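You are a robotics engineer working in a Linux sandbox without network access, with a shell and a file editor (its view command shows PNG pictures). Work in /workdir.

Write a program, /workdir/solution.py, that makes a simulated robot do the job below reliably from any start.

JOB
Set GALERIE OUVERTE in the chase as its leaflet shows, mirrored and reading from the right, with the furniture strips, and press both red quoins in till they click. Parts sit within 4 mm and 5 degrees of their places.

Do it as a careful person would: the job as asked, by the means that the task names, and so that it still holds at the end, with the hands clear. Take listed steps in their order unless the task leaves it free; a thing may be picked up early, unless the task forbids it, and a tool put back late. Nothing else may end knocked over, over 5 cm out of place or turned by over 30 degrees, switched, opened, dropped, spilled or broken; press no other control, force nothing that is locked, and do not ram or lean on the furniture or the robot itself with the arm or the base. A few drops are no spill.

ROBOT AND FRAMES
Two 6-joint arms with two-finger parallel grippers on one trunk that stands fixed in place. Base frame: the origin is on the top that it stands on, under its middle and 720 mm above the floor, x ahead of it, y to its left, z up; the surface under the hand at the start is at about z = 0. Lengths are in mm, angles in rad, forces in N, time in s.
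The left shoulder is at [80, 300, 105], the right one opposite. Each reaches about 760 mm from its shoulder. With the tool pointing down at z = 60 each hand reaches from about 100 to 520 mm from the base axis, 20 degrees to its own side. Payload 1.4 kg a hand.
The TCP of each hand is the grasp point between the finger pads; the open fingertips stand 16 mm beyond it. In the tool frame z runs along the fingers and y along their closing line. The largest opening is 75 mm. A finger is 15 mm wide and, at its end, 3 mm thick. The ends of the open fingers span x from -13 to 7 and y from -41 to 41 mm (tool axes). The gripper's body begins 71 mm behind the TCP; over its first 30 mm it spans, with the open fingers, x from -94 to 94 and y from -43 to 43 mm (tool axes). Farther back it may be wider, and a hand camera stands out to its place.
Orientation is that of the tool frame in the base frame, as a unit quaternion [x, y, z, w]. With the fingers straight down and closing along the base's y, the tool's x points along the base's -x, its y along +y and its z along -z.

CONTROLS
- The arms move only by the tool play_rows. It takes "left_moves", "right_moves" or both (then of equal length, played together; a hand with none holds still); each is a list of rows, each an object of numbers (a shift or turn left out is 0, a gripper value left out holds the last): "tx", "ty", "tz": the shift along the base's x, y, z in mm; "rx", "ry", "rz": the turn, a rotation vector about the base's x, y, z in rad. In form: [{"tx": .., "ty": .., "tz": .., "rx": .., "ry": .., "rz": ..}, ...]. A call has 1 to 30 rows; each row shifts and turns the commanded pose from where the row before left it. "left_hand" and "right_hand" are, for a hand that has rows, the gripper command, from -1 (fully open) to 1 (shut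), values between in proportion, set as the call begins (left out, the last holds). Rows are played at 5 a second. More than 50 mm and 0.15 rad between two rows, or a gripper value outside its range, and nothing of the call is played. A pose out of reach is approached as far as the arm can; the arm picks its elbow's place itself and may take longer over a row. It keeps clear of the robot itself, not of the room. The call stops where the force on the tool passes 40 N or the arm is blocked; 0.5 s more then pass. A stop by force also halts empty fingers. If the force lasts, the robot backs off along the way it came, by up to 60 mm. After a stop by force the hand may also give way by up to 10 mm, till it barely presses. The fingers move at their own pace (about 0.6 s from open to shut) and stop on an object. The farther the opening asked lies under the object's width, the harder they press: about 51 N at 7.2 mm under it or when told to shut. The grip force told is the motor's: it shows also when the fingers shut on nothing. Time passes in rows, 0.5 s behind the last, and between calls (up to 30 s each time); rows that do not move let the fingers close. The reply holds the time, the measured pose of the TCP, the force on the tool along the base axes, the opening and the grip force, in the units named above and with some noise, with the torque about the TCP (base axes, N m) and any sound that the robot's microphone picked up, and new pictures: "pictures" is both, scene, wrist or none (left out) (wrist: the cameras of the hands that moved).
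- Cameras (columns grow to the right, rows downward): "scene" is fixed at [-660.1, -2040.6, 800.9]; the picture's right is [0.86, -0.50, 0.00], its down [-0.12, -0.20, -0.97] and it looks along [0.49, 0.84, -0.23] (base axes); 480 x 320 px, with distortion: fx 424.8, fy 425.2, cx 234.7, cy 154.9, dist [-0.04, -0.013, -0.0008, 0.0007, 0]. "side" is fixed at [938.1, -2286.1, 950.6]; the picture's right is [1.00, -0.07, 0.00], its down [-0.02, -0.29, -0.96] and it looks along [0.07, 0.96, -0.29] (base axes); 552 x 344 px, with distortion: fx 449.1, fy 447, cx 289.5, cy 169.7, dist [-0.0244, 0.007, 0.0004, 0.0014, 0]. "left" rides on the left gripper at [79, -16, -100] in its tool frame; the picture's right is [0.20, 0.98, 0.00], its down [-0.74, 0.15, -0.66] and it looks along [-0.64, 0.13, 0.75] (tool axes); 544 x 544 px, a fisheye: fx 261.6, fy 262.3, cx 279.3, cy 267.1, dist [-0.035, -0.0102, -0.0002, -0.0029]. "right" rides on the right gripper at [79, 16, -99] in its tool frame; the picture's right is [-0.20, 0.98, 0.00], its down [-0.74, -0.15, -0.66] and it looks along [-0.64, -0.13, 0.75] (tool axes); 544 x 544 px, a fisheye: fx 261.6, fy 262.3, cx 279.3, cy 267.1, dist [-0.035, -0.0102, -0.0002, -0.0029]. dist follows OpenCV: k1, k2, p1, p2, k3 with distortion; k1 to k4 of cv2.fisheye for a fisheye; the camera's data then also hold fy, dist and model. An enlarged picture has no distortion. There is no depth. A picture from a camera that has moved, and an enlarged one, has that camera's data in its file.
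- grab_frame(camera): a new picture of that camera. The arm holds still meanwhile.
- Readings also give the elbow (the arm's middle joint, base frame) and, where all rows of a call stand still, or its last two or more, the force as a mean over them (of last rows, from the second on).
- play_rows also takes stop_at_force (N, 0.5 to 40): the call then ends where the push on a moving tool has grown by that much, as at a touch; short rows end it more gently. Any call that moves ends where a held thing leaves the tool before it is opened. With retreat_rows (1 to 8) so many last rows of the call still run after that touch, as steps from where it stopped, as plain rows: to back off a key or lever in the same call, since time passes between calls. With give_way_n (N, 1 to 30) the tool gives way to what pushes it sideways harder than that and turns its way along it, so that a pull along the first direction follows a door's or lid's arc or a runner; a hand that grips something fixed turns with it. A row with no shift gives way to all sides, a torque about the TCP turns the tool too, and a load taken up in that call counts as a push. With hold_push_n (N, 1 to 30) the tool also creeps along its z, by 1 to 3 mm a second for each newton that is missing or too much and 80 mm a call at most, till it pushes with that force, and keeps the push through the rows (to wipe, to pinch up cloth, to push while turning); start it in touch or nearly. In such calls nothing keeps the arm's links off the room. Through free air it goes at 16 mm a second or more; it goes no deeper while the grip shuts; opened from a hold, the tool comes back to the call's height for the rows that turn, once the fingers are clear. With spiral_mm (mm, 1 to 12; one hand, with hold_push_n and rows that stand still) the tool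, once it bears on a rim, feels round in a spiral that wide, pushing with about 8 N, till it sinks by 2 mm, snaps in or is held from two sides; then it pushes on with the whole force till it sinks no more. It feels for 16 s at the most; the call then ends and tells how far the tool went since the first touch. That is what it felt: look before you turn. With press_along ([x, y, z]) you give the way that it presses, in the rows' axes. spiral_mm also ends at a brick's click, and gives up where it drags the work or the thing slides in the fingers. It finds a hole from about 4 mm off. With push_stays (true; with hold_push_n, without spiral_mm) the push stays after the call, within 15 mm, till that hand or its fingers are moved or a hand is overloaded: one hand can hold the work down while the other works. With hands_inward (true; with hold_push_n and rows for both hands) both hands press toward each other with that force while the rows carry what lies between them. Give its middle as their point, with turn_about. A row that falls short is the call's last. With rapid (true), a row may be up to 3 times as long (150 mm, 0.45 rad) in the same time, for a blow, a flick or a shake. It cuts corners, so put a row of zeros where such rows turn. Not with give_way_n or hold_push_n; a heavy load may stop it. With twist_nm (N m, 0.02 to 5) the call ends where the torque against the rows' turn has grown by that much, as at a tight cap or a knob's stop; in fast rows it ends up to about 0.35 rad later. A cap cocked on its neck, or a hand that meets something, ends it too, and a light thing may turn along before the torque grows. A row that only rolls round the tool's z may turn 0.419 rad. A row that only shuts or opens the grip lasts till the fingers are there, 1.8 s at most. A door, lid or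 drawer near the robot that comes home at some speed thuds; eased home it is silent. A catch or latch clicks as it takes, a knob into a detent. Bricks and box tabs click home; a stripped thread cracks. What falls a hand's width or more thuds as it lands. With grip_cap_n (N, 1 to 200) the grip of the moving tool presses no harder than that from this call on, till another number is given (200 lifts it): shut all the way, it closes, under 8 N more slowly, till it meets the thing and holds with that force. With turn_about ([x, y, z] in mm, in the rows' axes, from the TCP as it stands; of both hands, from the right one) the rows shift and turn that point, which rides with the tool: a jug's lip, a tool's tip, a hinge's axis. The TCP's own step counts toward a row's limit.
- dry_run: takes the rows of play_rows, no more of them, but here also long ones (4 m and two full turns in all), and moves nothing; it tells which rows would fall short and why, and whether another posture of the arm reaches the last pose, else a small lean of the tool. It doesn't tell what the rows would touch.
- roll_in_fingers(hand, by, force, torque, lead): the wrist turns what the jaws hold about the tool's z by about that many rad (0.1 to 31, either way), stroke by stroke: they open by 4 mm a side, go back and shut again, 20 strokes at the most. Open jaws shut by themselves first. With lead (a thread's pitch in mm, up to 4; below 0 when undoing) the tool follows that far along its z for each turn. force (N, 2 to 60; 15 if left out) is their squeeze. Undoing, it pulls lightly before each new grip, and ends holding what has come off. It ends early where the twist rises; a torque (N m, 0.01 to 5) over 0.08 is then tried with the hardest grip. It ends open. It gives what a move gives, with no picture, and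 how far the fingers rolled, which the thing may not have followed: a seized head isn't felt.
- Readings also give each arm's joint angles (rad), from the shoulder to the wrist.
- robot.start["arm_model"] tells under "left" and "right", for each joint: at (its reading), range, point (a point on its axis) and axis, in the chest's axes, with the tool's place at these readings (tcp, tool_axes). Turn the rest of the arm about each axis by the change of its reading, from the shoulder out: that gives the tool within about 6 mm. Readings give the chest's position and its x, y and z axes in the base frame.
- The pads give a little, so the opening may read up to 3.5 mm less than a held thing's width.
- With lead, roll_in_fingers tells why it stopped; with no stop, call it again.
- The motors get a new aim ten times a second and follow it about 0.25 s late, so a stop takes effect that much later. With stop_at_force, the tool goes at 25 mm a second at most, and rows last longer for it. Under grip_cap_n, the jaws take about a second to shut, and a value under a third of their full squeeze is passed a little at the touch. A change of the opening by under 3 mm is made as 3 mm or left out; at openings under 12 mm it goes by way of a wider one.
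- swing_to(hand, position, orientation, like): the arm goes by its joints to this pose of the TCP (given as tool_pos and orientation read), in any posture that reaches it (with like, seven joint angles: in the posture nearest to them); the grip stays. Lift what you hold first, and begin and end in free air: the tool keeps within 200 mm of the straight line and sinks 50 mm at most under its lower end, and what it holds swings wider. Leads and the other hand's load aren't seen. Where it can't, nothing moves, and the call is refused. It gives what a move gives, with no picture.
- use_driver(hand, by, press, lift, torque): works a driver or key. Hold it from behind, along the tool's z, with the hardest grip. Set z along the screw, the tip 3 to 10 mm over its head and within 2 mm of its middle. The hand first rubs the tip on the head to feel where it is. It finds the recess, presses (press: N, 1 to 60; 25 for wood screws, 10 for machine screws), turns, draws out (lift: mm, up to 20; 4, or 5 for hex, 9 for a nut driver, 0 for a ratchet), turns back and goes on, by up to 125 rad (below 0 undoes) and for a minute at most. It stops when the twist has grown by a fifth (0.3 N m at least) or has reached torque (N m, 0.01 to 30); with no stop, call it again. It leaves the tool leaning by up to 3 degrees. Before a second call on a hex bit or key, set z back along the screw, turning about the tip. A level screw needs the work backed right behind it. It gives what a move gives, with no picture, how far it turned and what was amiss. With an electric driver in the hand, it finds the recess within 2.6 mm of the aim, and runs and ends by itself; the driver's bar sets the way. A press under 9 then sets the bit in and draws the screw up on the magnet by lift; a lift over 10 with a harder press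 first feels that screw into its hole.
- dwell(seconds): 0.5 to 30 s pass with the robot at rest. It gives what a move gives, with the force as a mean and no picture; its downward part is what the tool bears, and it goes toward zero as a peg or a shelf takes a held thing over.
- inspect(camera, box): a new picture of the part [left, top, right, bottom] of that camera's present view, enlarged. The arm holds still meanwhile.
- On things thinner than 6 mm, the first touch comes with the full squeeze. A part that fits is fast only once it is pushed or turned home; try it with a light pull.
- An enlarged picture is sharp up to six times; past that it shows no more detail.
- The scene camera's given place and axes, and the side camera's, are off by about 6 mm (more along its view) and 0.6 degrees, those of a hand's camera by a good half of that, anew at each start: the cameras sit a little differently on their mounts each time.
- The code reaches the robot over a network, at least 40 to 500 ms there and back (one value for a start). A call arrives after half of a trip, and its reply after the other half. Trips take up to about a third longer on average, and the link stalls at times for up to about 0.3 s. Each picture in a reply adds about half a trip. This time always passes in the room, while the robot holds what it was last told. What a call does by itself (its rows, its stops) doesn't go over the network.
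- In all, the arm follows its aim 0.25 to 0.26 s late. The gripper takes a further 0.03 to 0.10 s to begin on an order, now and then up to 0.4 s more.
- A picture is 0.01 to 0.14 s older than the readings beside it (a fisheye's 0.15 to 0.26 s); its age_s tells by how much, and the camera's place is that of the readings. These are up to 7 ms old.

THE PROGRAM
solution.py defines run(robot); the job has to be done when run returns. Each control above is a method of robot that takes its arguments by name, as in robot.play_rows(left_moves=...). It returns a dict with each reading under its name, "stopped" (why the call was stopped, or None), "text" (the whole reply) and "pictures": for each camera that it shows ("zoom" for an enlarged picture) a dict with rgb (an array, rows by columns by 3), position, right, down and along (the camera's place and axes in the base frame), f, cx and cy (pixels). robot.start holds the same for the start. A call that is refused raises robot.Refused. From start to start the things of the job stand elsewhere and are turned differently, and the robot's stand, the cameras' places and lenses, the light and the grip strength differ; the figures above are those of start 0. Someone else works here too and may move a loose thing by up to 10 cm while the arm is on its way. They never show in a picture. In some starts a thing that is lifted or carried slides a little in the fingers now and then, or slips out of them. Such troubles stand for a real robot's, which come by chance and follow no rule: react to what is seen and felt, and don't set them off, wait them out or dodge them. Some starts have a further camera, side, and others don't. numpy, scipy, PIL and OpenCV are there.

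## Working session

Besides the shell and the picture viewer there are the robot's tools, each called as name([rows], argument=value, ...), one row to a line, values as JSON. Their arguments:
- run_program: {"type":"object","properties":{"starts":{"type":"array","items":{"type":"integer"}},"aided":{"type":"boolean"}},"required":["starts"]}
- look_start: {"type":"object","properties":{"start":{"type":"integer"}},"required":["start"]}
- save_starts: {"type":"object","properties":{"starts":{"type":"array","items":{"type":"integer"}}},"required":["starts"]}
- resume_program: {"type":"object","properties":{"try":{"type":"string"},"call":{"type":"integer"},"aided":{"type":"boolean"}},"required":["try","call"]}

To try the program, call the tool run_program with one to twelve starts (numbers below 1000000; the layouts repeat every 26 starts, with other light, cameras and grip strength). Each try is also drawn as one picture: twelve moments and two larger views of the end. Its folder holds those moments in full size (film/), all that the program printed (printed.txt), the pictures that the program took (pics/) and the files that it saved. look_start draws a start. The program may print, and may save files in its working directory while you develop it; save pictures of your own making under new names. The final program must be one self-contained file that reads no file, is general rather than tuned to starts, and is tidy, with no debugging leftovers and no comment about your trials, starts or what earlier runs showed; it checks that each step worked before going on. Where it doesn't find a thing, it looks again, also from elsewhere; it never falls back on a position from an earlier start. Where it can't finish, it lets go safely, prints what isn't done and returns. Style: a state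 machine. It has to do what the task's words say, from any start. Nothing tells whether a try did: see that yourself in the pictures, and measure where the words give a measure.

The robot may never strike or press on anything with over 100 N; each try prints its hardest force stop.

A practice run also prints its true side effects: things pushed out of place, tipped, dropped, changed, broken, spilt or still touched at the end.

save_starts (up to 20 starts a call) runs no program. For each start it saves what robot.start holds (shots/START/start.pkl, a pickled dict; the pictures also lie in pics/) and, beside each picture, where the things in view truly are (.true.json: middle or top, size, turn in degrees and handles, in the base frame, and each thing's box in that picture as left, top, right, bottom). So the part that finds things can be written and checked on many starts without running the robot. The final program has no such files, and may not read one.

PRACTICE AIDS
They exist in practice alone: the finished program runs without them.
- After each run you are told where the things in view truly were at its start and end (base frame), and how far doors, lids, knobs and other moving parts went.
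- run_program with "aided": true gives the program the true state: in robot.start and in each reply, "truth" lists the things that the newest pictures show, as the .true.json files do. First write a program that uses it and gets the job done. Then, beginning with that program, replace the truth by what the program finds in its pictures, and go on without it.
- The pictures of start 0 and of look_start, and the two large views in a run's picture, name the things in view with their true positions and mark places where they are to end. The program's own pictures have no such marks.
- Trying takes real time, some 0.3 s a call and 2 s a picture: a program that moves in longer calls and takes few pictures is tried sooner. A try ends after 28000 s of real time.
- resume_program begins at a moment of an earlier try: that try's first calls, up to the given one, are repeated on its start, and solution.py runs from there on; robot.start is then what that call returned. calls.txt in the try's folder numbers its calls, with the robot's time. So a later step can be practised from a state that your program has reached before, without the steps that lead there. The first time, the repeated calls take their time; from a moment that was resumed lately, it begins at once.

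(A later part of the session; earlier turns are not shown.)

run_program(starts=[0], aided=true)

```text
start 0: the program ran to its end; ended at 12 s after 17 calls; force stops 0; side effects: none; picture: runs/004_start0/film.png
truly, at the start (base frame, mm): iron chase middle [288.0, -114.0, 20.0], turned -90.0 degrees; letter g block middle [229.0, -344.0, 24.0], turned -93.0 degrees; letter a block middle [307.0, 251.0, 24.0], turned -90.0 degrees; letter l block middle [309.0, -344.0, 24.0], turned -87.0 degrees; letter e block middle [389.0, -344.0, 24.0], turned -91.0 degrees; letter r block middle [227.0, 251.0, 24.0], turned -88.0 degrees; letter i block middle [229.0, -404.0, 24.0], turned -92.0 degrees; letter e block middle [387.0, 316.0, 24.0], turned -89.0 degrees; long furniture strip middle [423.0, 96.0, 20.0], turned -90.0 degrees; letter o block middle [308.0, -284.0, 24.0], turned -92.0 degrees; letter u block middle [387.0, 251.0, 24.0], turned -89.0 degrees; letter v block middle [227.0, 316.0, 24.0], turned -93.0 degrees; letter e block middle [307.0, 316.0, 24.0], turned -90.0 degrees; letter r block middle [388.0, -284.0, 24.0], turned -87.0 degrees; letter t block middle [228.0, -284.0, 24.0], turned -91.0 degrees; letter e block middle [309.0, -404.0, 24.0], turned -88.0 degrees
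truly, at the end (base frame, mm): iron chase middle [288.0, -114.0, 20.0], turned -90.0 degrees; letter g block middle [229.0, -344.0, 24.0], turned -93.0 degrees; letter a block middle [307.0, 251.0, 24.0], turned -90.0 degrees; letter l block middle [309.0, -344.0, 24.0], turned -87.0 degrees; letter e block middle [389.0, -344.0, 24.0], turned -91.0 degrees; letter r block middle [227.0, 251.0, 24.0], turned -88.0 degrees; letter i block middle [229.0, -404.0, 24.0], turned -92.0 degrees; letter e block middle [387.0, 316.0, 24.0], turned -89.0 degrees; long furniture strip middle [423.0, 96.0, 20.0], turned -90.0 degrees; letter o block middle [308.0, -284.0, 24.0], turned -92.0 degrees; letter u block middle [387.0, 251.0, 24.0], turned -89.0 degrees; letter v block middle [227.0, 316.0, 24.0], turned -93.0 degrees; letter e block middle [307.0, 316.0, 24.0], turned -90.0 degrees; letter r block middle [388.0, -284.0, 24.0], turned -87.0 degrees; letter t block middle [228.0, -284.0, 24.0], turned -91.0 degrees; letter e block middle [309.0, -404.0, 24.0], turned -88.0 degrees
: [-0.283, 0.251, 0.0, 1.543, 1.349, 1.569, -0.283]
left_elbow: [142.0, 323.9, 360.9]
right_tool_pos: [369.0, -246.4, 129.4]
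right_orientation: [-0.003, 0.998, 0.001, -0.06]
right_contact_force: [1.3, -0.1, 0.2]
right_ft_torque: [-0.05, 0.01, 0.08]
right_grip_width: 74.9
right_gripper_force: 0.1
right_joint angles: [0.143, 0.445, 0.0, 1.288, 1.527, 1.552, 0.136]
right_elbow: [192.2, -281.1, 343.1]
right hand out of reach, approached as far as the arm can: row 3 (row 3: joint 4 at its end (1 is at the shoulder); short by 31.0 mm and 0.052 rad)
right joints allow a turn about the tool's z of: [1.92, -2.269]
chest position: [0.1, -0.1, 104.9]
chest axes: [[1.0, 0.0, 0.0], [0.0, 1.0, 0.0], [0.0, 0.0, 1.0]]
right [380, -114, 200] time_s: 9.6
left_tool_pos: [340.2, 394.2, 125.0]
left_orientation: [-0.001, 1.0, -0.001, 0.0]
left_contact_force: [-0.9, 0.1, -0.4]
left_ft_torque: [0.03, 0.05, 0.01]
left_grip_width: 74.9
left_gripper_force: 0.1
left_joint angles: [-0.283, 0.251, 0.0, 1.543, 1.349, 1.569, -0.281]
left_elbow: [142.0, 323.9, 360.9]
right_tool_pos: [370.1, -246.4, 130.3]
right_orientation: [-0.003, 0.998, 0.002, -0.058]
right_contact_force: [-1.8, 0.5, 0.1]
right_ft_torque: [-0.04, -0.03, 0.03]
right_grip_width: 74.9
right_gripper_force: 0.1
right_joint angles: [0.141, 0.447, 0.0, 1.279, 1.529, 1.552, 0.136]
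right_elbow: [192.9, -280.9, 343.0]
right hand out of reach, approached as far as the arm can: row 1 (row 1: joint 4 at its end (1 is at the shoulder); short by 21.0 mm and 0.0 rad)
right joints allow a turn about the tool's z of: [1.92, -2.269]
chest position: [0.1, -0.1, 104.9]
chest axes: [[1.0, 0.0, 0.0], [0.0, 1.0, 0.0], [0.0, 0.0, 1.0]]
right [450, -300, 100] time_s: 12.1
left_tool_pos: [340.2, 394.2, 125.0]
left_orientation: [-0.001, 1.0, -0.001, 0.0]
left_contact_force: [-0.5, -0.3, -1.0]
left_ft_torque: [0.04, 0.02, -0.01]
left_grip_width: 74.9
left_gripper_force: 0.1
left_joint angles: [-0.283, 0.251, 0.0, 1.541, 1.349, 1.569, -0.281]
left_elbow: [142.0, 323.9, 360.9]
right_tool_pos: [434.9, -432.1, 32.2]
right_orientation: [0.001, 0.993, -0.002, 0.117]
right_contact_force: [-1.3, 0.6, 0.6]
right_ft_torque: [-0.05, 0.02, -0.04]
right_grip_width: 74.9
right_gripper_force: 0.0
right_joint angles: [-0.333, 0.476, 0.0, 1.588, 0.855, 1.499, -0.323]
right_elbow: [193.1, -346.0, 340.0]
right joints allow a turn about the tool's z of: [2.443, -1.745]
chest position: [0.1, -0.1, 104.9]
chest axes: [[1.0, 0.0, 0.0], [0.0, 1.0, 0.0], [0.0, 0.0, 1.0]]
```

```bash
cd /workdir; ls -R runs/004_start0 | head -80; cat runs/004_start0/calls.txt; grep -v -E "chest|elbow|torque" runs/004_start0/printed.txt | cut -c1-250 | head -120
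```

```text
runs/004_start0:
calls.txt
film
film.png
pics
printed.txt
solution.py

runs/004_start0/film:
00_0s.png
01_0s.png
02_7s.png
03_7s.png
04_7s.png
05_7s.png
06_12s.png
07_12s.png
08_12s.png
09_12s.png
10_12s.png
11_12s.png

runs/004_start0/pics:
000_left.json
000_left.png
000_right.json
000_right.png
000_scene.json
000_scene.png
000_side.json
000_side.png
002_left.json
002_left.png
004_left.json
004_left.png
005_zoom.json
005_zoom.png
007_left.json
007_left.png
008_zoom.json
008_zoom.png
012_right.json
012_right.png
013_zoom.json
013_zoom.png
015_right.json
015_right.png
017_right.json
017_right.png
019_zoom.json
019_zoom.png
1 1.2 s play_rows
2 1.3 s grab_frame
3 2.2 s play_rows
4 2.3 s grab_frame
5 2.4 s inspect
6 4.1 s play_rows
7 4.2 s grab_frame
8 4.3 s inspect
9 7.2 s play_rows
10 8.4 s play_rows
11 8.5 s grab_frame
12 8.7 s inspect
13 9.6 s play_rows
14 9.7 s grab_frame
15 12.1 s play_rows
16 12.2 s grab_frame
17 12.4 s inspect
/workdir/runs/004_start0 ['.link', 'solution.py', 'printed.txt', 'pics']
{'name': 'iron chase', 'centre': [288.0, -114.0, 20.0], 'size': [234.0, 168.0, 16.0], 'yaw': -90.0, 'tilt': 0, 'foot_top_z': [12.0, 28.0]}
{'name': 'letter g block', 'centre': [229.0, -344.0, 24.0], 'size': [31.0, 42.0, 23.0], 'yaw': -93.0, 'tilt': 0, 'foot_top_z': [12.0, 35.0]}
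{'name': 'letter a block', 'centre': [307.0, 251.0, 24.0], 'size': [33.0, 42.0, 23.0], 'yaw': -90.0, 'tilt': 0, 'foot_top_z': [12.0, 35.0]}
{'name': 'letter l block', 'centre': [309.0, -344.0, 24.0], 'size': [26.0, 42.0, 23.0], 'yaw': -87.0, 'tilt': 0, 'foot_top_z': [12.0, 35.0]}
{'name': 'letter e block', 'centre': [389.0, -344.0, 24.0], 'size': [24.0, 42.0, 23.0], 'yaw': -91.0, 'tilt': 0, 'foot_top_z': [12.0, 35.0]}
{'name': 'letter r block', 'centre': [227.0, 251.0, 24.0], 'size': [30.0, 42.0, 23.0], 'yaw': -88.0, 'tilt': 0, 'foot_top_z': [12.0, 35.0]}
{'name': 'letter i block', 'centre': [229.0, -404.0, 24.0], 'size': [18.0, 42.0, 23.0], 'yaw': -92.0, 'tilt': 0, 'foot_top_z': [12.0, 35.0]}
{'name': 'letter e block', 'centre': [387.0, 316.0, 24.0], 'size': [24.0, 42.0, 23.0], 'yaw': -89.0, 'tilt': 0, 'foot_top_z': [12.0, 35.0]}
{'name': 'long furniture strip', 'centre': [423.0, 96.0, 20.0], 'size': [186.0, 17.0, 16.0], 'yaw': -90.0, 'tilt': 0, 'foot_top_z': [12.0, 28.0]}
{'name': 'letter o block', 'centre': [308.0, -284.0, 24.0], 'size': [28.0, 42.0, 23.0], 'yaw': -92.0, 'tilt': 0, 'foot_top_z': [12.0, 35.0]}
{'name': 'letter u block', 'centre': [387.0, 251.0, 24.0], 'size': [26.0, 42.0, 23.0], 'yaw': -89.0, 'tilt': 0, 'foot_top_z': [12.0, 35.0]}
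{'name': 'letter v block', 'centre': [227.0, 316.0, 24.0], 'size': [30.0, 42.0, 23.0], 'yaw': -93.0, 'tilt': 0, 'foot_top_z': [12.0, 35.0]}
{'name': 'letter e block', 'centre': [307.0, 316.0, 24.0], 'size': [24.0, 42.0, 23.0], 'yaw': -90.0, 'tilt': 0, 'foot_top_z': [12.0, 35.0]}
{'name': 'letter r block', 'centre': [388.0, -284.0, 24.0], 'size': [30.0, 42.0, 23.0], 'yaw': -87.0, 'tilt': 0, 'foot_top_z': [12.0, 35.0]}
{'name': 'letter t block', 'centre': [228.0, -284.0, 24.0], 'size': [23.0, 42.0, 23.0], 'yaw': -91.0, 'tilt': 0, 'foot_top_z': [12.0, 35.0]}
{'name': 'letter e block', 'centre': [309.0, -404.0, 24.0], 'size': [24.0, 42.0, 23.0], 'yaw': -88.0, 'tilt': 0, 'foot_top_z': [12.0, 35.0]}
left [420, 200, 160] time_s: 1.2
left_tool_pos: [417.8, 231.1, 141.8]
left_orientation: [0.002, 1.0, -0.007, 0.016]
left_contact_force: [4.6, 0.2, 2.4]
left_grip_width: 74.9
left_gripper_force: 0.0
left_joint angles: [0.166, 0.525, 0.0, 1.086, 1.497, 1.562, 0.164]
left hand out of reach, approached as far as the arm can: row 3 (row 3: joint 4 at its end (1 is at the shoulder); short by 11.0 mm and 0.0 rad)
right_tool_pos: [395.8, -296.4, 122.4]
right_orientation: [0.0, 1.0, 0.003, -0.02]
right_contact_force: [0.3, 0.0, -0.1]
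right_grip_width: 74.9
right_gripper_force: 0.0
right_joint angles: [0.007, 0.463, 0.0, 1.272, 1.447, 1.566, 0.007]
left joints allow a turn about the tool's z of: [2.269, -1.92]
left [480, 120, 140] time_s: 2.2
left_tool_pos: [430.6, 218.5, 136.8]
left_orientation: [0.001, 1.0, -0.009, 0.022]
left_contact_force: [-7.2, 1.5, -4.7]
left_grip_width: 74.9
left_gripper_force: 0.1
left_joint angles: [0.192, 0.579, 0.0, 1.021, 1.494, 1.562, 0.188]
left hand out of reach, approached as far as the arm can: row 1 (row 1: joint 4 at its end (1 is at the shoulder); short by 10.0 mm and 0.0 rad)
right_tool_pos: [395.8, -296.3, 122.4]
right_orientation: [0.0, 1.0, 0.003, -0.02]
right_contact_force: [0.9, 0.5, -0.2]
right_grip_width: 74.9
right_gripper_force: 0.0
right_joint angles: [0.007, 0.463, 0.0, 1.272, 1.447, 1.566, 0.007]
left joints allow a turn about the tool's z of: [2.269, -1.92]
left [450, 20, 130] time_s: 4.1
left_tool_pos: [387.4, 118.4, 127.4]
left_orientation: [0.001, 1.0, -0.007, 0.002]
left_contact_force: [-2.3, 2.4, -0.8]
left_grip_width: 74.9
left_gripper_force: 0.1
left_joint angles: [0.45, 0.569, 0.0, 1.082, 1.482, 1.559, 0.449]
right_tool_pos: [395.8, -296.4, 122.4]
right_orientation: [0.0, 1.0, 0.003, -0.02]
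right_contact_force: [0.9, 0.1, 1.1]
right_grip_width: 74.9
right_gripper_force: 0.1
right_joint angles: [0.007, 0.463, 0.0, 1.272, 1.447, 1.566, 0.007]
left joints allow a turn about the tool's z of: [2.618, -1.571]
left [400, 296, 130] time_s: 7.2
left_tool_pos: [340.1, 394.2, 125.0]
left_orientation: [-0.001, 1.0, -0.001, 0.0]
left_contact_force: [0.7, -0.2, 0.4]
left_grip_width: 74.9
left_gripper_force: 0.0
left_joint angles: [-0.283, 0.251, 0.0, 1.543, 1.349, 1.569, -0.283]
right_tool_pos: [395.8, -296.3, 122.4]
right_orientation: [0.0, 1.0, 0.003, -0.02]
right_contact_force: [0.2, -0.1, 0.3]
right_grip_width: 74.9
right_gripper_force: 0.0
right_joint angles: [0.007, 0.463, 0.0, 1.272, 1.447, 1.566, 0.007]
left joints allow a turn about the tool's z of: [1.745, -2.443]
right [300, -114, 150] time_s: 8.4
left_tool_pos: [340.1, 394.3, 125.0]
left_orientation: [-0.001, 1.0, -0.001, 0.0]
left_contact_force: [0.1, -0.5, -0.4]
left_grip_width: 74.9
left_gripper_force: 0.0
left_joint angles: [-0.283, 0.251, 0.0, 1.543, 1.349, 1.569, -0.283]
right_tool_pos: [369.0, -246.4, 129.4]
right_orientation: [-0.003, 0.998, 0.001, -0.06]
right_contact_force: [1.3, -0.1, 0.2]
right_grip_width: 74.9
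right_gripper_force: 0.1
right_joint angles: [0.143, 0.445, 0.0, 1.288, 1.527, 1.552, 0.136]
right hand out of reach, approached as far as the arm can: row 3 (row 3: joint 4 at its end (1 is at the shoulder); short by 31.0 mm and 0.052 rad)
right joints allow a turn about the tool's z of: [1.92, -2.269]
right [380, -114, 200] time_s: 9.6
left_tool_pos: [340.2, 394.2, 125.0]
left_orientation: [-0.001, 1.0, -0.001, 0.0]
left_contact_force: [-0.9, 0.1, -0.4]
left_grip_width: 74.9
left_gripper_force: 0.1
left_joint angles: [-0.283, 0.251, 0.0, 1.543, 1.349, 1.569, -0.281]
right_tool_pos: [370.1, -246.4, 130.3]
right_orientation: [-0.003, 0.998, 0.002, -0.058]
right_contact_force: [-1.8, 0.5, 0.1]
right_grip_width: 74.9
right_gripper_force: 0.1
right_joint angles: [0.141, 0.447, 0.0, 1.279, 1.529, 1.552, 0.136]
right hand out of reach, approached as far as the arm can: row 1 (row 1: joint 4 at its end (1 is at the shoulder); short by 21.0 mm and 0.0 rad)
right joints allow a turn about the tool's z of: [1.92, -2.269]
right [450, -300, 100] time_s: 12.1
left_tool_pos: [340.2, 394.2, 125.0]
left_orientation: [-0.001, 1.0, -0.001, 0.0]
left_contact_force: [-0.5, -0.3, -1.0]
left_grip_width: 74.9
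left_gripper_force: 0.1
left_joint angles: [-0.283, 0.251, 0.0, 1.541, 1.349, 1.569, -0.281]
right_tool_pos: [434.9, -432.1, 32.2]
right_orientation: [0.001, 0.993, -0.002, 0.117]
right_contact_force: [-1.3, 0.6, 0.6]
right_grip_width: 74.9
right_gripper_force: 0.0
right_joint angles: [-0.333, 0.476, 0.0, 1.588, 0.855, 1.499, -0.323]
right joints allow a turn about the tool's z of: [2.443, -1.745]
```

View /workdir/runs/004_start0/film.png

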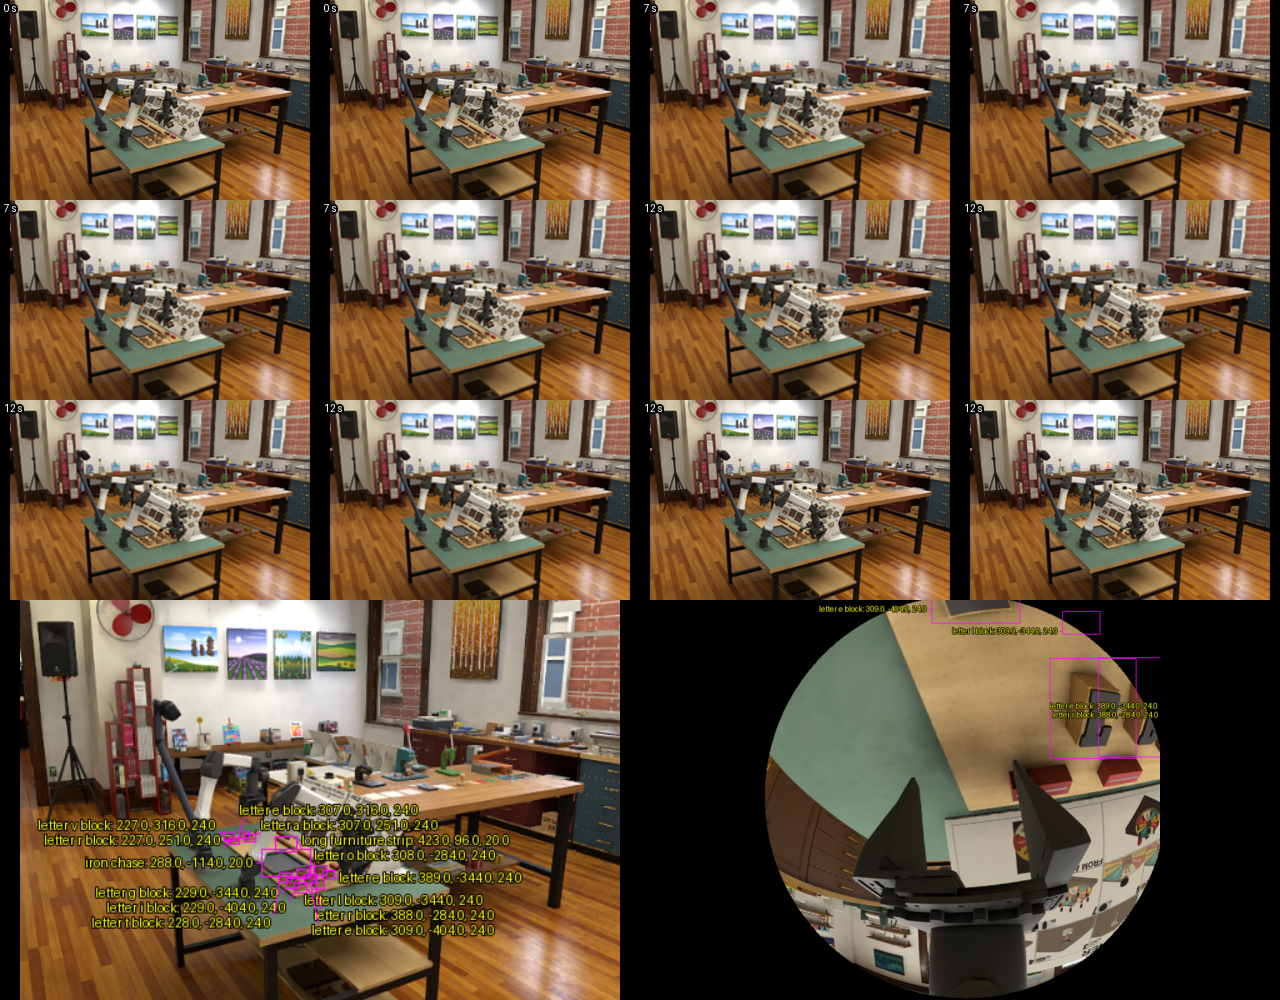

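View /workdir/runs/004_start0/pics/007_left.png

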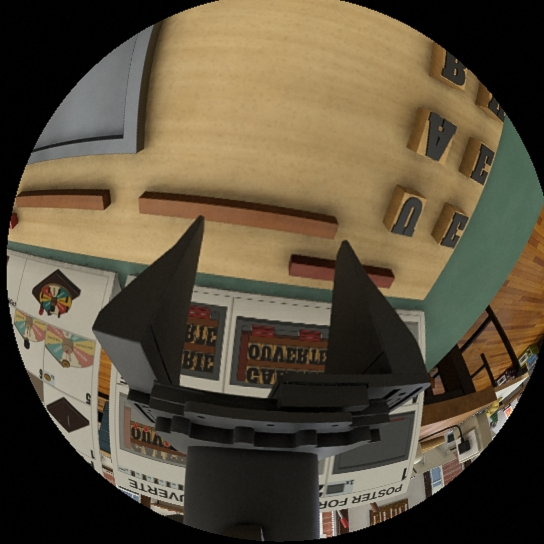

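View /workdir/runs/004_start0/pics/008_zoom.png

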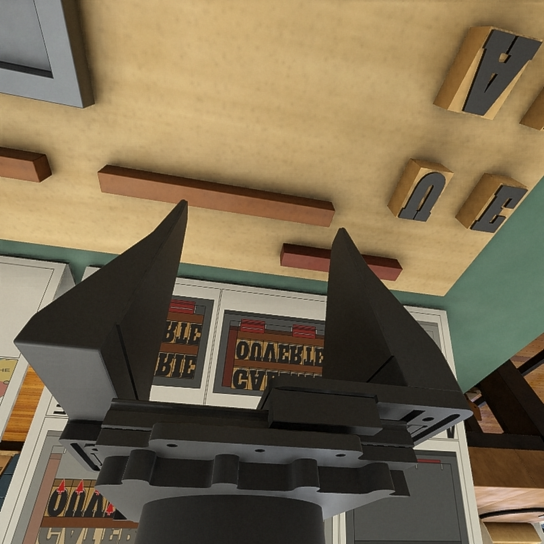

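View /workdir/runs/004_start0/pics/013_zoom.png

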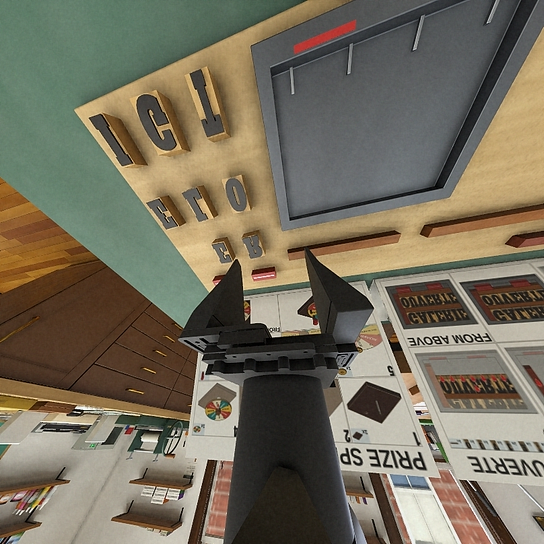

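```bash
cd /workdir; cat runs/004_start0/pics/013_zoom.json; echo; cat runs/004_start0/pics/012_right.json; python3 -c "
from PIL import Image
import glob
for f in sorted(glob.glob('runs/004_start0/pics/*.png')+glob.glob('runs/004_start0/film/*.png')): print(f,Image.open(f).size)"
```

```text
{"position": [303.5, -230.4, 237.9], "right": [0.1971, 0.9801, -0.0223], "down": [0.8129, -0.1507, 0.5627], "along": [0.548, -0.1291, -0.8265], "f": 126.8, "cx": 271.8, "cy": 271.8, "age_s": 0.182}
{"position": [303.5, -230.4, 237.9], "right": [0.1971, 0.9801, -0.0222], "down": [0.8128, -0.1507, 0.5628], "along": [0.5482, -0.129, -0.8264], "f": 261.6, "cx": 279.3, "cy": 267.1, "fy": 262.3, "dist": [-0.035, -0.0102, -0.0002, -0.0029], "model": "fisheye", "age_s": 0.189}runs/004_start0/film/00_0s.png (640, 400)
runs/004_start0/film/01_0s.png (640, 400)
runs/004_start0/film/02_7s.png (640, 400)
runs/004_start0/film/03_7s.png (640, 400)
runs/004_start0/film/04_7s.png (640, 400)
runs/004_start0/film/05_7s.png (640, 400)
runs/004_start0/film/06_12s.png (640, 400)
runs/004_start0/film/07_12s.png (640, 400)
runs/004_start0/film/08_12s.png (640, 400)
runs/004_start0/film/09_12s.png (640, 400)
runs/004_start0/film/10_12s.png (640, 400)
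runs/004_start0/film/11_12s.png (640, 400)
runs/004_start0/pics/000_left.png (544, 544)
runs/004_start0/pics/000_right.png (544, 544)
runs/004_start0/pics/000_scene.png (480, 320)
runs/004_start0/pics/000_side.png (552, 344)
runs/004_start0/pics/002_left.png (544, 544)
runs/004_start0/pics/004_left.png (544, 544)
runs/004_start0/pics/005_zoom.png (544, 544)
runs/004_start0/pics/007_left.png (544, 544)
runs/004_start0/pics/008_zoom.png (544, 544)
runs/004_start0/pics/012_right.png (544, 544)
runs/004_start0/pics/013_zoom.png (544, 544)
runs/004_start0/pics/015_right.png (544, 544)
runs/004_start0/pics/017_right.png (544, 544)
runs/004_start0/pics/019_zoom.png (544, 544)
```

```bash
cd /workdir; mkdir -p dev; cat > dev/kin.py <<'EOF'
import numpy as np, pickle
from scipy.spatial.transform import Rotation as Rot
from scipy.optimize import least_squares
class Arm:
    def __init__(s, m, chest):
        s.at=np.array(m['at']); s.rng=np.array(m['range']); s.pt=np.array(m['point'])+chest; s.ax=np.array(m['axis'])
        s.tcp=np.array(m['tcp'])+chest; s.R=np.array(m['tool_axes']).T
    def fk(s,q):
        p=s.tcp.copy(); R=s.R.copy()
        for i in reversed(range(7)):
            if i==2: continue
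            r=Rot.from_rotvec(s.ax[i]/np.linalg.norm(s.ax[i])*(q[i]-s.at[i])).as_matrix()
            p=s.pt[i]+r@(p-s.pt[i]); R=r@R
        return p,R
    def ik(s,p,R,q0=None):
        idx=[0,1,3,4,5,6]
        q0=s.at if q0 is None else q0
        def f(x):
            q=np.zeros(7); q[idx]=x
            pp,RR=s.fk(q)
            return np.r_[pp-p, 200*Rot.from_matrix(RR@R.T).as_rotvec()]
        r=least_squares(f,q0[idx])
        q=np.zeros(7); q[idx]=r.x
        marg=np.minimum(q-s.rng[:,0],s.rng[:,1]-q)[idx]
        return q,np.linalg.norm(r.fun),marg.min(),idx[marg.argmin()]
d=pickle.load(open('/workdir/shots/0/start.pkl','rb'))
arms={h:Arm(d['arm_model'][h],np.array(d['chest position'])) for h in ('left','right')}
DOWN=Rot.from_quat([0,1,0,0])
def ori(yaw=0,pitch=0):
    return (Rot.from_euler('z',yaw,degrees=True)*Rot.from_euler('y',-pitch,degrees=True)*DOWN).as_matrix()
if __name__=='__main__':
    for h in ['right']:
        for y in (-430,-300,-200,-100,0,50):
            for x in (200,230,260,300,350,400,450,480):
                zs=[z for z in range(10,250,10) if (lambda r:r[1]<1 and r[2]>0.02)(arms[h].ik(np.array([x,y,z]),ori()))]
                print(h,x,y,(min(zs),max(zs)) if zs else None,end=' | ')
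            print()
    for h in ['left']:
        for y in (350,300,200,100,0,-50,-100,-150,-200,-230):
            for x in (200,230,260,300,350,400,450,480):
                zs=[z for z in range(10,250,10) if (lambda r:r[1]<1 and r[2]>0.02)(arms[h].ik(np.array([x,y,z]),ori()))]
                print(h,x,y,(min(zs),max(zs)) if zs else None,end=' | ')
            print()
EOF
time python3 dev/kin.py
```

```text
right 200 -430 (10, 170) | right 230 -430 (10, 170) | right 260 -430 (10, 170) | right 300 -430 (10, 170) | right 350 -430 (10, 150) | right 400 -430 (10, 130) | right 450 -430 (10, 90) | right 480 -430 (10, 60) | 
right 200 -300 (10, 160) | right 230 -300 (10, 160) | right 260 -300 (10, 170) | right 300 -300 (10, 170) | right 350 -300 (10, 160) | right 400 -300 (10, 140) | right 450 -300 (10, 110) | right 480 -300 (10, 80) | 
right 200 -200 (10, 160) | right 230 -200 (10, 170) | right 260 -200 (10, 170) | right 300 -200 (10, 170) | right 350 -200 (10, 160) | right 400 -200 (10, 140) | right 450 -200 (10, 100) | right 480 -200 (10, 70) | 
right 200 -100 (10, 170) | right 230 -100 (10, 170) | right 260 -100 (10, 170) | right 300 -100 (10, 160) | right 350 -100 (10, 140) | right 400 -100 (10, 110) | right 450 -100 (10, 70) | right 480 -100 (10, 20) | 
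right 200 0 (10, 160) | right 230 0 (10, 150) | right 260 0 (10, 140) | right 300 0 (10, 130) | right 350 0 (10, 100) | right 400 0 (10, 50) | right 450 0 None | right 480 0 None | 
right 200 50 (10, 140) | right 230 50 (10, 130) | right 260 50 (10, 120) | right 300 50 (10, 100) | right 350 50 (10, 60) | right 400 50 None | right 450 50 None | right 480 50 None | 
left 200 350 (10, 160) | left 230 350 (10, 170) | left 260 350 (10, 170) | left 300 350 (10, 170) | left 350 350 (10, 160) | left 400 350 (10, 140) | left 450 350 (10, 110) | left 480 350 (10, 80) | 
left 200 300 (10, 160) | left 230 300 (10, 160) | left 260 300 (10, 170) | left 300 300 (10, 170) | left 350 300 (10, 160) | left 400 300 (10, 140) | left 450 300 (10, 110) | left 480 300 (10, 80) | 
left 200 200 (10, 160) | left 230 200 (10, 170) | left 260 200 (10, 170) | left 300 200 (10, 170) | left 350 200 (10, 160) | left 400 200 (10, 140) | left 450 200 (10, 100) | left 480 200 (10, 70) | 
left 200 100 (10, 170) | left 230 100 (10, 170) | left 260 100 (10, 170) | left 300 100 (10, 160) | left 350 100 (10, 140) | left 400 100 (10, 110) | left 450 100 (10, 70) | left 480 100 (10, 20) | 
left 200 0 (10, 160) | left 230 0 (10, 150) | left 260 0 (10, 140) | left 300 0 (10, 130) | left 350 0 (10, 100) | left 400 0 (10, 50) | left 450 0 None | left 480 0 None | 
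left 200 -50 (10, 140) | left 230 -50 (10, 130) | left 260 -50 (10, 120) | left 300 -50 (10, 100) | left 350 -50 (10, 60) | left 400 -50 None | left 450 -50 None | left 480 -50 None | 
left 200 -100 (10, 110) | left 230 -100 (10, 90) | left 260 -100 (10, 80) | left 300 -100 (10, 50) | left 350 -100 None | left 400 -100 None | left 450 -100 None | left 480 -100 None | 
left 200 -150 (10, 50) | left 230 -150 (10, 40) | left 260 -150 (10, 10) | left 300 -150 None | left 350 -150 None | left 400 -150 None | left 450 -150 None | left 480 -150 None | 
left 200 -200 None | left 230 -200 None | left 260 -200 None | left 300 -200 None | left 350 -200 None | left 400 -200 None | left 450 -200 None | left 480 -200 None | 
left 200 -230 None | left 230 -230 None | left 260 -230 None | left 300 -230 None | left 350 -230 None | left 400 -230 None | left 450 -230 None | left 480 -230 None | 
real	0m33.369s
user	0m33.409s
sys	0m0.072s
```

```bash
cd /workdir; cat > /tmp/t.py <<'EOF'
import sys; sys.path.insert(0,'/workdir/dev')
from kin import *
for p,yaw,pitch in [([400,160,230],-10,70),([420,160,200],-10,70),([400,130,200],-20,75),([430,160,260],-10,80),([430,160,160],-10,60)]:
    print(p,arms['left'].ik(np.array(p),ori(yaw,pitch)))
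EOF
python3 /tmp/t.py
cat > solution.py <<'EOF'
import numpy as np, os, pickle
from scipy.spatial.transform import Rotation as Rot

DOWN = Rot.from_quat([0,1,0,0])
def ori(yaw=0,pitch=0):
    return (Rot.from_euler('z',yaw,degrees=True)*Rot.from_euler('y',-pitch,degrees=True)*DOWN)
def run(robot):
    st = robot.start
    last=[st]
    def go(h, p, R, **kw):
        p0,R0 = np.array(last[0][h+'_tool_pos'],float), Rot.from_quat(last[0][h+'_orientation'])
        d = np.array(p,float)-p0; rv=(R*R0.inv()).as_rotvec()
        n = int(max(np.ceil(np.linalg.norm(d)/30), np.ceil(np.linalg.norm(rv)/0.12),1))
        row = dict(zip(['tx','ty','tz','rx','ry','rz'], map(float,np.r_[d,rv]/n)))
        r = robot.play_rows(**{h+'_moves':[row]*n+[{}]}, **kw)
        last[0]=r
        print(h,p,r[h+'_tool_pos'],r[h+'_orientation'],r['stopped'])
        return r
    go('left',[400,160,200],ori(-10,70)); robot.grab_frame(camera='left')
    robot.inspect(camera='left',box=[130,20,430,260])
    robot.inspect(camera='left',box=[180,40,300,140])
    robot.inspect(camera='left',box=[280,40,400,140])
    go('left',[400,160,260],ori(-10,80)); robot.grab_frame(camera='left')
    robot.inspect(camera='left',box=[130,20,430,260])
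    go('right',[300,-114,150],ori(0,0)); robot.grab_frame(camera='right')
    robot.inspect(camera='right',box=[200,40,400,200])
    go('right',[250,-114,150],ori(0,0)); robot.grab_frame(camera='right')
    robot.inspect(camera='right',box=[200,40,400,200])
    go('right',[430,-310,90],ori(0,0)); robot.grab_frame(camera='right')
    robot.inspect(camera='right',box=[180,100,380,250])
EOF
```

```text
[400, 160, 230] (array([ 0.52155335, -0.42768912,  0.        ,  2.20019084,  0.16758828,
        1.89618433,  0.12297333]), np.float64(3.1315419153885603e-13), np.float64(0.8541391583181825), 3)
[420, 160, 200] (array([ 0.48154038, -0.35064795,  0.        ,  2.27417057,  0.01202131,
        1.85883537,  0.10791582]), np.float64(3.1485774522867667e-13), np.float64(0.7801594347876892), 3)
[400, 130, 200] (array([ 0.53700794, -0.42147158,  0.        ,  2.39531184, -0.13676047,
        1.75235695,  0.04909449]), np.float64(1.341996067015008e-13), np.float64(0.6590181552066476), 3)
[430, 160, 260] (array([ 0.48102364, -0.39354308,  0.        ,  2.21710376, -0.069878  ,
        1.87257831,  0.05480037]), np.float64(2.1166931841455535e-13), np.float64(0.8372262370808881), 3)
[430, 160, 160] (array([ 0.44378956, -0.21158262,  0.        ,  2.1972348 ,  0.124786  ,
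        1.80335301,  0.13702606]), np.float64(1.1733024140395138e-11), np.float64(0.8570951983629116), 3)
```

run_program(starts=[0])

```text
start 0: the program ran to its end; ended at 13 s after 17 calls; force stops 0; side effects: none; picture: runs/005_start0/film.png
truly, at the start (base frame, mm): iron chase middle [288.0, -114.0, 20.0], turned -90.0 degrees; letter g block middle [229.0, -344.0, 24.0], turned -93.0 degrees; letter a block middle [307.0, 251.0, 24.0], turned -90.0 degrees; letter l block middle [309.0, -344.0, 24.0], turned -87.0 degrees; letter e block middle [389.0, -344.0, 24.0], turned -91.0 degrees; letter r block middle [227.0, 251.0, 24.0], turned -88.0 degrees; letter i block middle [229.0, -404.0, 24.0], turned -92.0 degrees; letter e block middle [387.0, 316.0, 24.0], turned -89.0 degrees; long furniture strip middle [423.0, 96.0, 20.0], turned -90.0 degrees; letter o block middle [308.0, -284.0, 24.0], turned -92.0 degrees; letter u block middle [387.0, 251.0, 24.0], turned -89.0 degrees; letter v block middle [227.0, 316.0, 24.0], turned -93.0 degrees; letter e block middle [307.0, 316.0, 24.0], turned -90.0 degrees; letter r block middle [388.0, -284.0, 24.0], turned -87.0 degrees; letter t block middle [228.0, -284.0, 24.0], turned -91.0 degrees; letter e block middle [309.0, -404.0, 24.0], turned -88.0 degrees
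truly, at the end (base frame, mm): iron chase middle [288.0, -114.0, 20.0], turned -90.0 degrees; letter g block middle [229.0, -344.0, 24.0], turned -93.0 degrees; letter a block middle [307.0, 251.0, 24.0], turned -90.0 degrees; letter l block middle [309.0, -344.0, 24.0], turned -87.0 degrees; letter e block middle [389.0, -344.0, 24.0], turned -91.0 degrees; letter r block middle [227.0, 251.0, 24.0], turned -88.0 degrees; letter i block middle [229.0, -404.0, 24.0], turned -92.0 degrees; letter e block middle [387.0, 316.0, 24.0], turned -89.0 degrees; long furniture strip middle [423.0, 96.0, 20.0], turned -90.0 degrees; letter o block middle [308.0, -284.0, 24.0], turned -92.0 degrees; letter u block middle [387.0, 251.0, 24.0], turned -89.0 degrees; letter v block middle [227.0, 316.0, 24.0], turned -93.0 degrees; letter e block middle [307.0, 316.0, 24.0], turned -90.0 degrees; letter r block middle [388.0, -284.0, 24.0], turned -87.0 degrees; letter t block middle [228.0, -284.0, 24.0], turned -91.0 degrees; letter e block middle [309.0, -404.0, 24.0], turned -88.0 degrees
left [400, 160, 200] [401.8, 158.6, 199.4] [0.071, 0.819, -0.05, 0.567] None
left [400, 160, 260] [398.7, 160.9, 256.9] [0.067, 0.764, -0.058, 0.639] None
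right [300, -114, 150] [303.0, -113.8, 148.7] [0.0, 1.0, 0.004, 0.003] None
right [250, -114, 150] [249.4, -112.0, 149.7] [0.0, 1.0, -0.001, -0.006] None
right [430, -310, 90] [429.7, -310.4, 91.9] [0.002, 1.0, -0.005, 0.004] None
```

```bash
cd /workdir; ls runs/005_start0/pics/*.png; cat > dev/mont.py <<'EOF'
import sys
from PIL import Image, ImageDraw
out=sys.argv[1]; cols=int(sys.argv[2]); rot=int(sys.argv[3]); fs=sys.argv[4:]
ims=[Image.open(f).convert('RGB').rotate(rot) for f in fs]
w=max(i.width for i in ims); h=max(i.height for i in ims)
M=Image.new('RGB',(w*cols,h*((len(ims)+cols-1)//cols)))
for k,i in enumerate(ims):
    ImageDraw.Draw(i).text((2,2),fs[k].split('/')[-1],fill=(255,255,0))
    M.paste(i,(w*(k%cols),h*(k//cols)))
M.save(out)
EOF
python3 dev/mont.py /tmp/m.png 2 180 $(ls runs/005_start0/pics/*.png | grep -v 000_ | head -6)
```

```text
runs/005_start0/pics/000_left.png
runs/005_start0/pics/000_right.png
runs/005_start0/pics/000_scene.png
runs/005_start0/pics/000_side.png
runs/005_start0/pics/002_left.png
runs/005_start0/pics/003_zoom.png
runs/005_start0/pics/004_zoom.png
runs/005_start0/pics/005_zoom.png
runs/005_start0/pics/008_left.png
runs/005_start0/pics/009_zoom.png
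runs/005_start0/pics/011_right.png
runs/005_start0/pics/012_zoom.png
runs/005_start0/pics/014_right.png
runs/005_start0/pics/015_zoom.png
runs/005_start0/pics/018_right.png
runs/005_start0/pics/019_zoom.png
```

View /tmp/m.png

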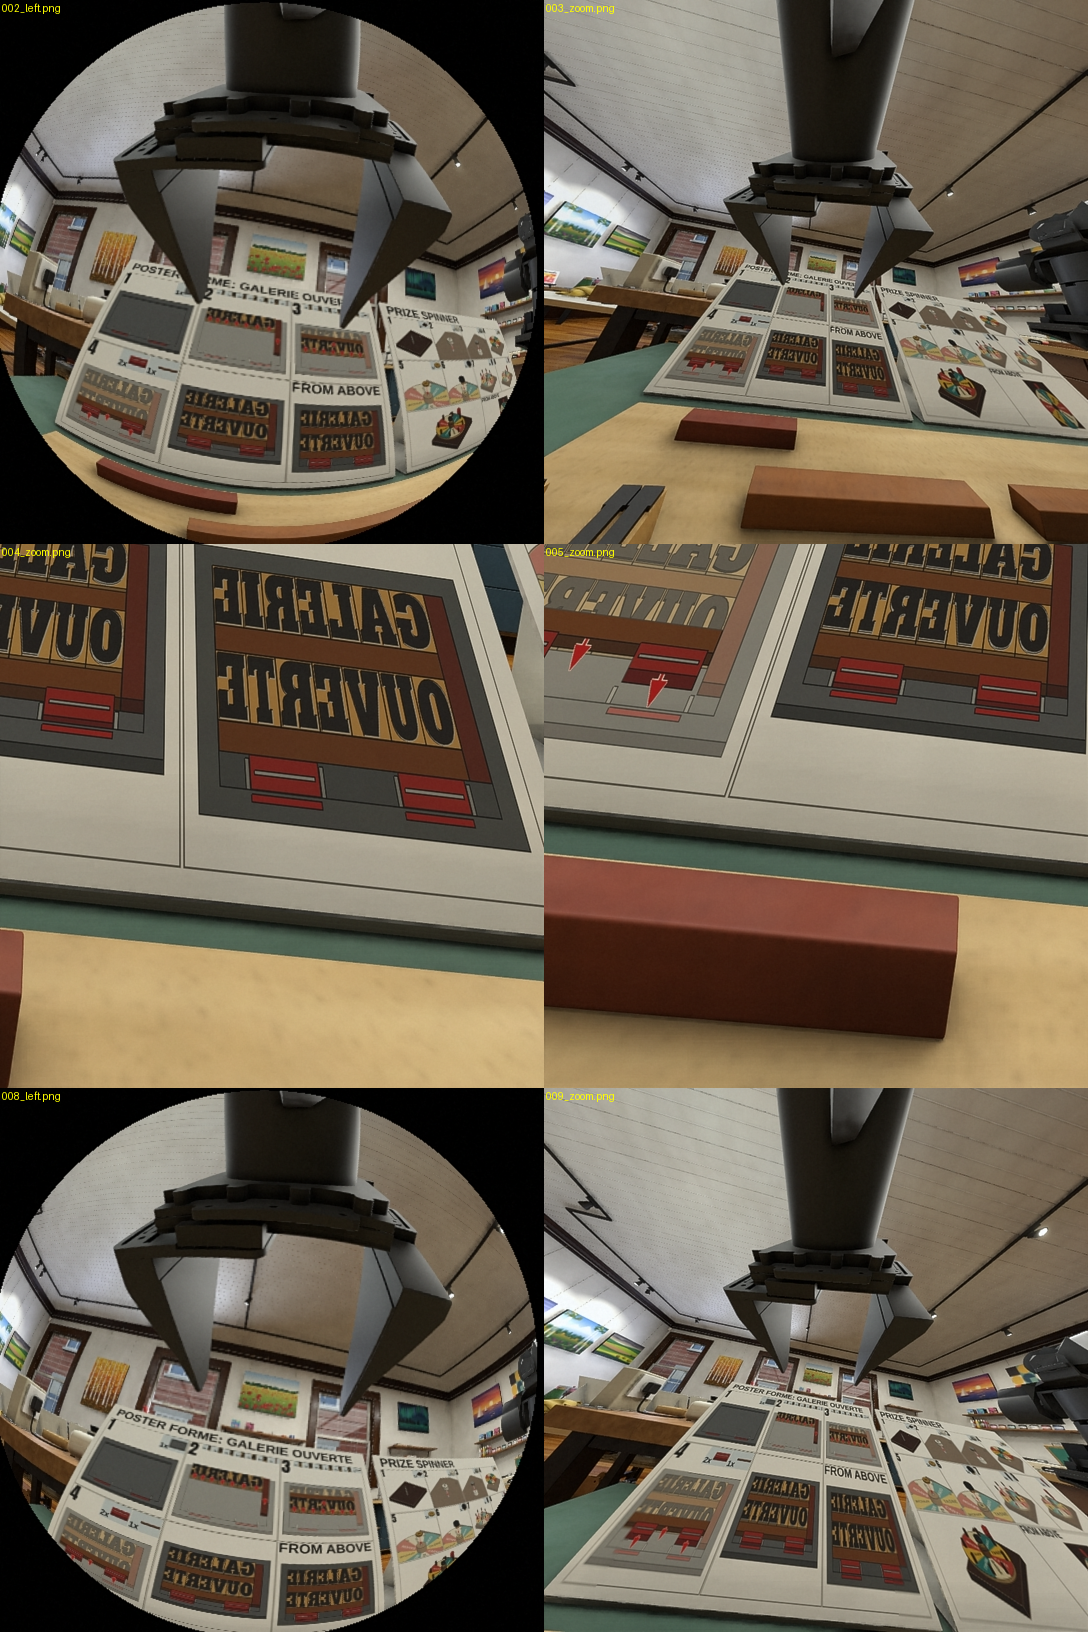

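```bash
cd /workdir; python3 dev/mont.py /tmp/m.png 2 180 $(ls runs/005_start0/pics/*.png | grep -v 000_ | tail -6)
python3 - <<'EOF'
s=open('/workdir/solution.py').read()
i=s.index("    go('left',[400,160,200]")
s=s[:i]+'''    go('left',[430,130,250],ori(-5,45)); robot.grab_frame(camera='left')
    for r in (0,1):
        for c in (0,1,2):
            x=190+c*75; y=130+r*70
            robot.inspect(camera='left',box=[x-50,y-50,x+50,y+50])
    go('left',[470,130,290],ori(-5,60)); robot.grab_frame(camera='left')
    for r in (0,1):
        for c in (0,1,2):
            x=190+c*75; y=80+r*80
            robot.inspect(camera='left',box=[x-50,y-50,x+50,y+50])
'''
open('/workdir/solution.py','w').write(s)
EOF
```

```text
(no output)
```

View /tmp/m.png

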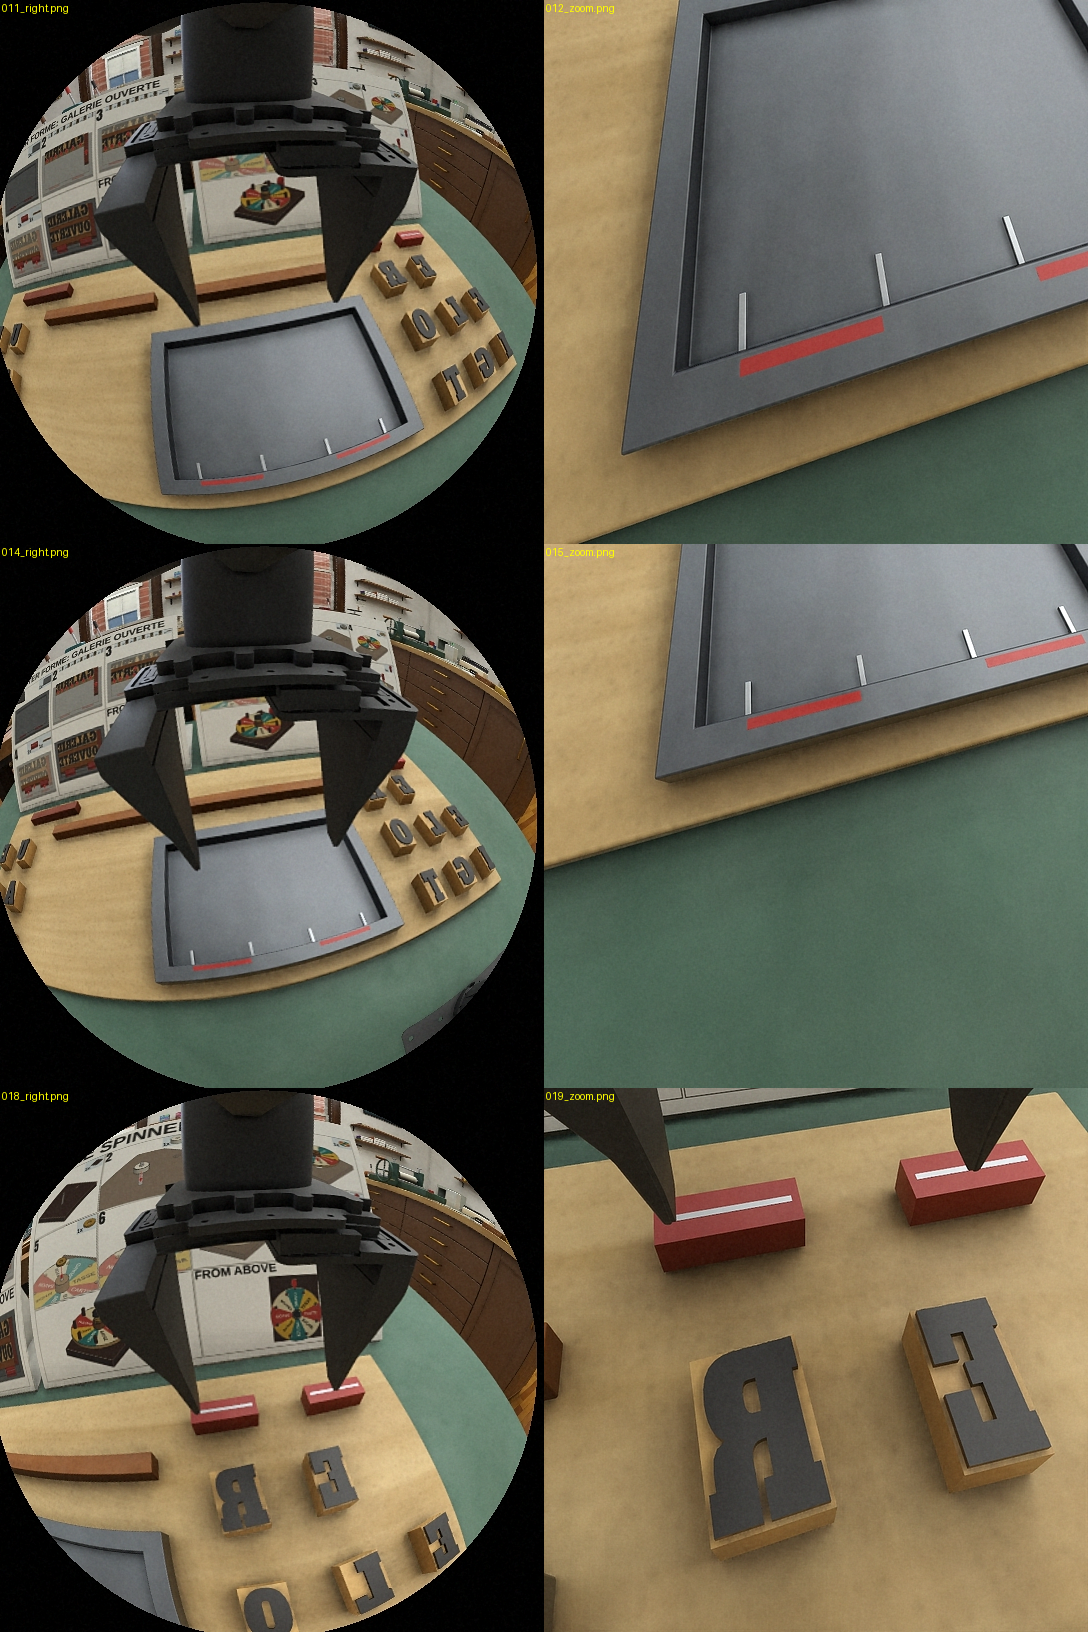

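run_program(starts=[0])

```text
start 0: the program ran to its end; ended at 6 s after 16 calls; force stops 0; side effects: none; picture: runs/006_start0/film.png
truly, at the start (base frame, mm): iron chase middle [288.0, -114.0, 20.0], turned -90.0 degrees; letter g block middle [229.0, -344.0, 24.0], turned -93.0 degrees; letter a block middle [307.0, 251.0, 24.0], turned -90.0 degrees; letter l block middle [309.0, -344.0, 24.0], turned -87.0 degrees; letter e block middle [389.0, -344.0, 24.0], turned -91.0 degrees; letter r block middle [227.0, 251.0, 24.0], turned -88.0 degrees; letter i block middle [229.0, -404.0, 24.0], turned -92.0 degrees; letter e block middle [387.0, 316.0, 24.0], turned -89.0 degrees; long furniture strip middle [423.0, 96.0, 20.0], turned -90.0 degrees; letter o block middle [308.0, -284.0, 24.0], turned -92.0 degrees; letter u block middle [387.0, 251.0, 24.0], turned -89.0 degrees; letter v block middle [227.0, 316.0, 24.0], turned -93.0 degrees; letter e block middle [307.0, 316.0, 24.0], turned -90.0 degrees; letter r block middle [388.0, -284.0, 24.0], turned -87.0 degrees; letter t block middle [228.0, -284.0, 24.0], turned -91.0 degrees; letter e block middle [309.0, -404.0, 24.0], turned -88.0 degrees
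truly, at the end (base frame, mm): iron chase middle [288.0, -114.0, 20.0], turned -90.0 degrees; letter g block middle [229.0, -344.0, 24.0], turned -93.0 degrees; letter a block middle [307.0, 251.0, 24.0], turned -90.0 degrees; letter l block middle [309.0, -344.0, 24.0], turned -87.0 degrees; letter e block middle [389.0, -344.0, 24.0], turned -91.0 degrees; letter r block middle [227.0, 251.0, 24.0], turned -88.0 degrees; letter i block middle [229.0, -404.0, 24.0], turned -92.0 degrees; letter e block middle [387.0, 316.0, 24.0], turned -89.0 degrees; long furniture strip middle [423.0, 96.0, 20.0], turned -90.0 degrees; letter o block middle [308.0, -284.0, 24.0], turned -92.0 degrees; letter u block middle [387.0, 251.0, 24.0], turned -89.0 degrees; letter v block middle [227.0, 316.0, 24.0], turned -93.0 degrees; letter e block middle [307.0, 316.0, 24.0], turned -90.0 degrees; letter r block middle [388.0, -284.0, 24.0], turned -87.0 degrees; letter t block middle [228.0, -284.0, 24.0], turned -91.0 degrees; letter e block middle [309.0, -404.0, 24.0], turned -88.0 degrees
left [430, 130, 250] [429.1, 130.7, 247.1] [0.043, 0.926, -0.017, 0.374] None
left [470, 130, 290] [470.6, 128.1, 291.0] [0.037, 0.864, -0.023, 0.502] None
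```

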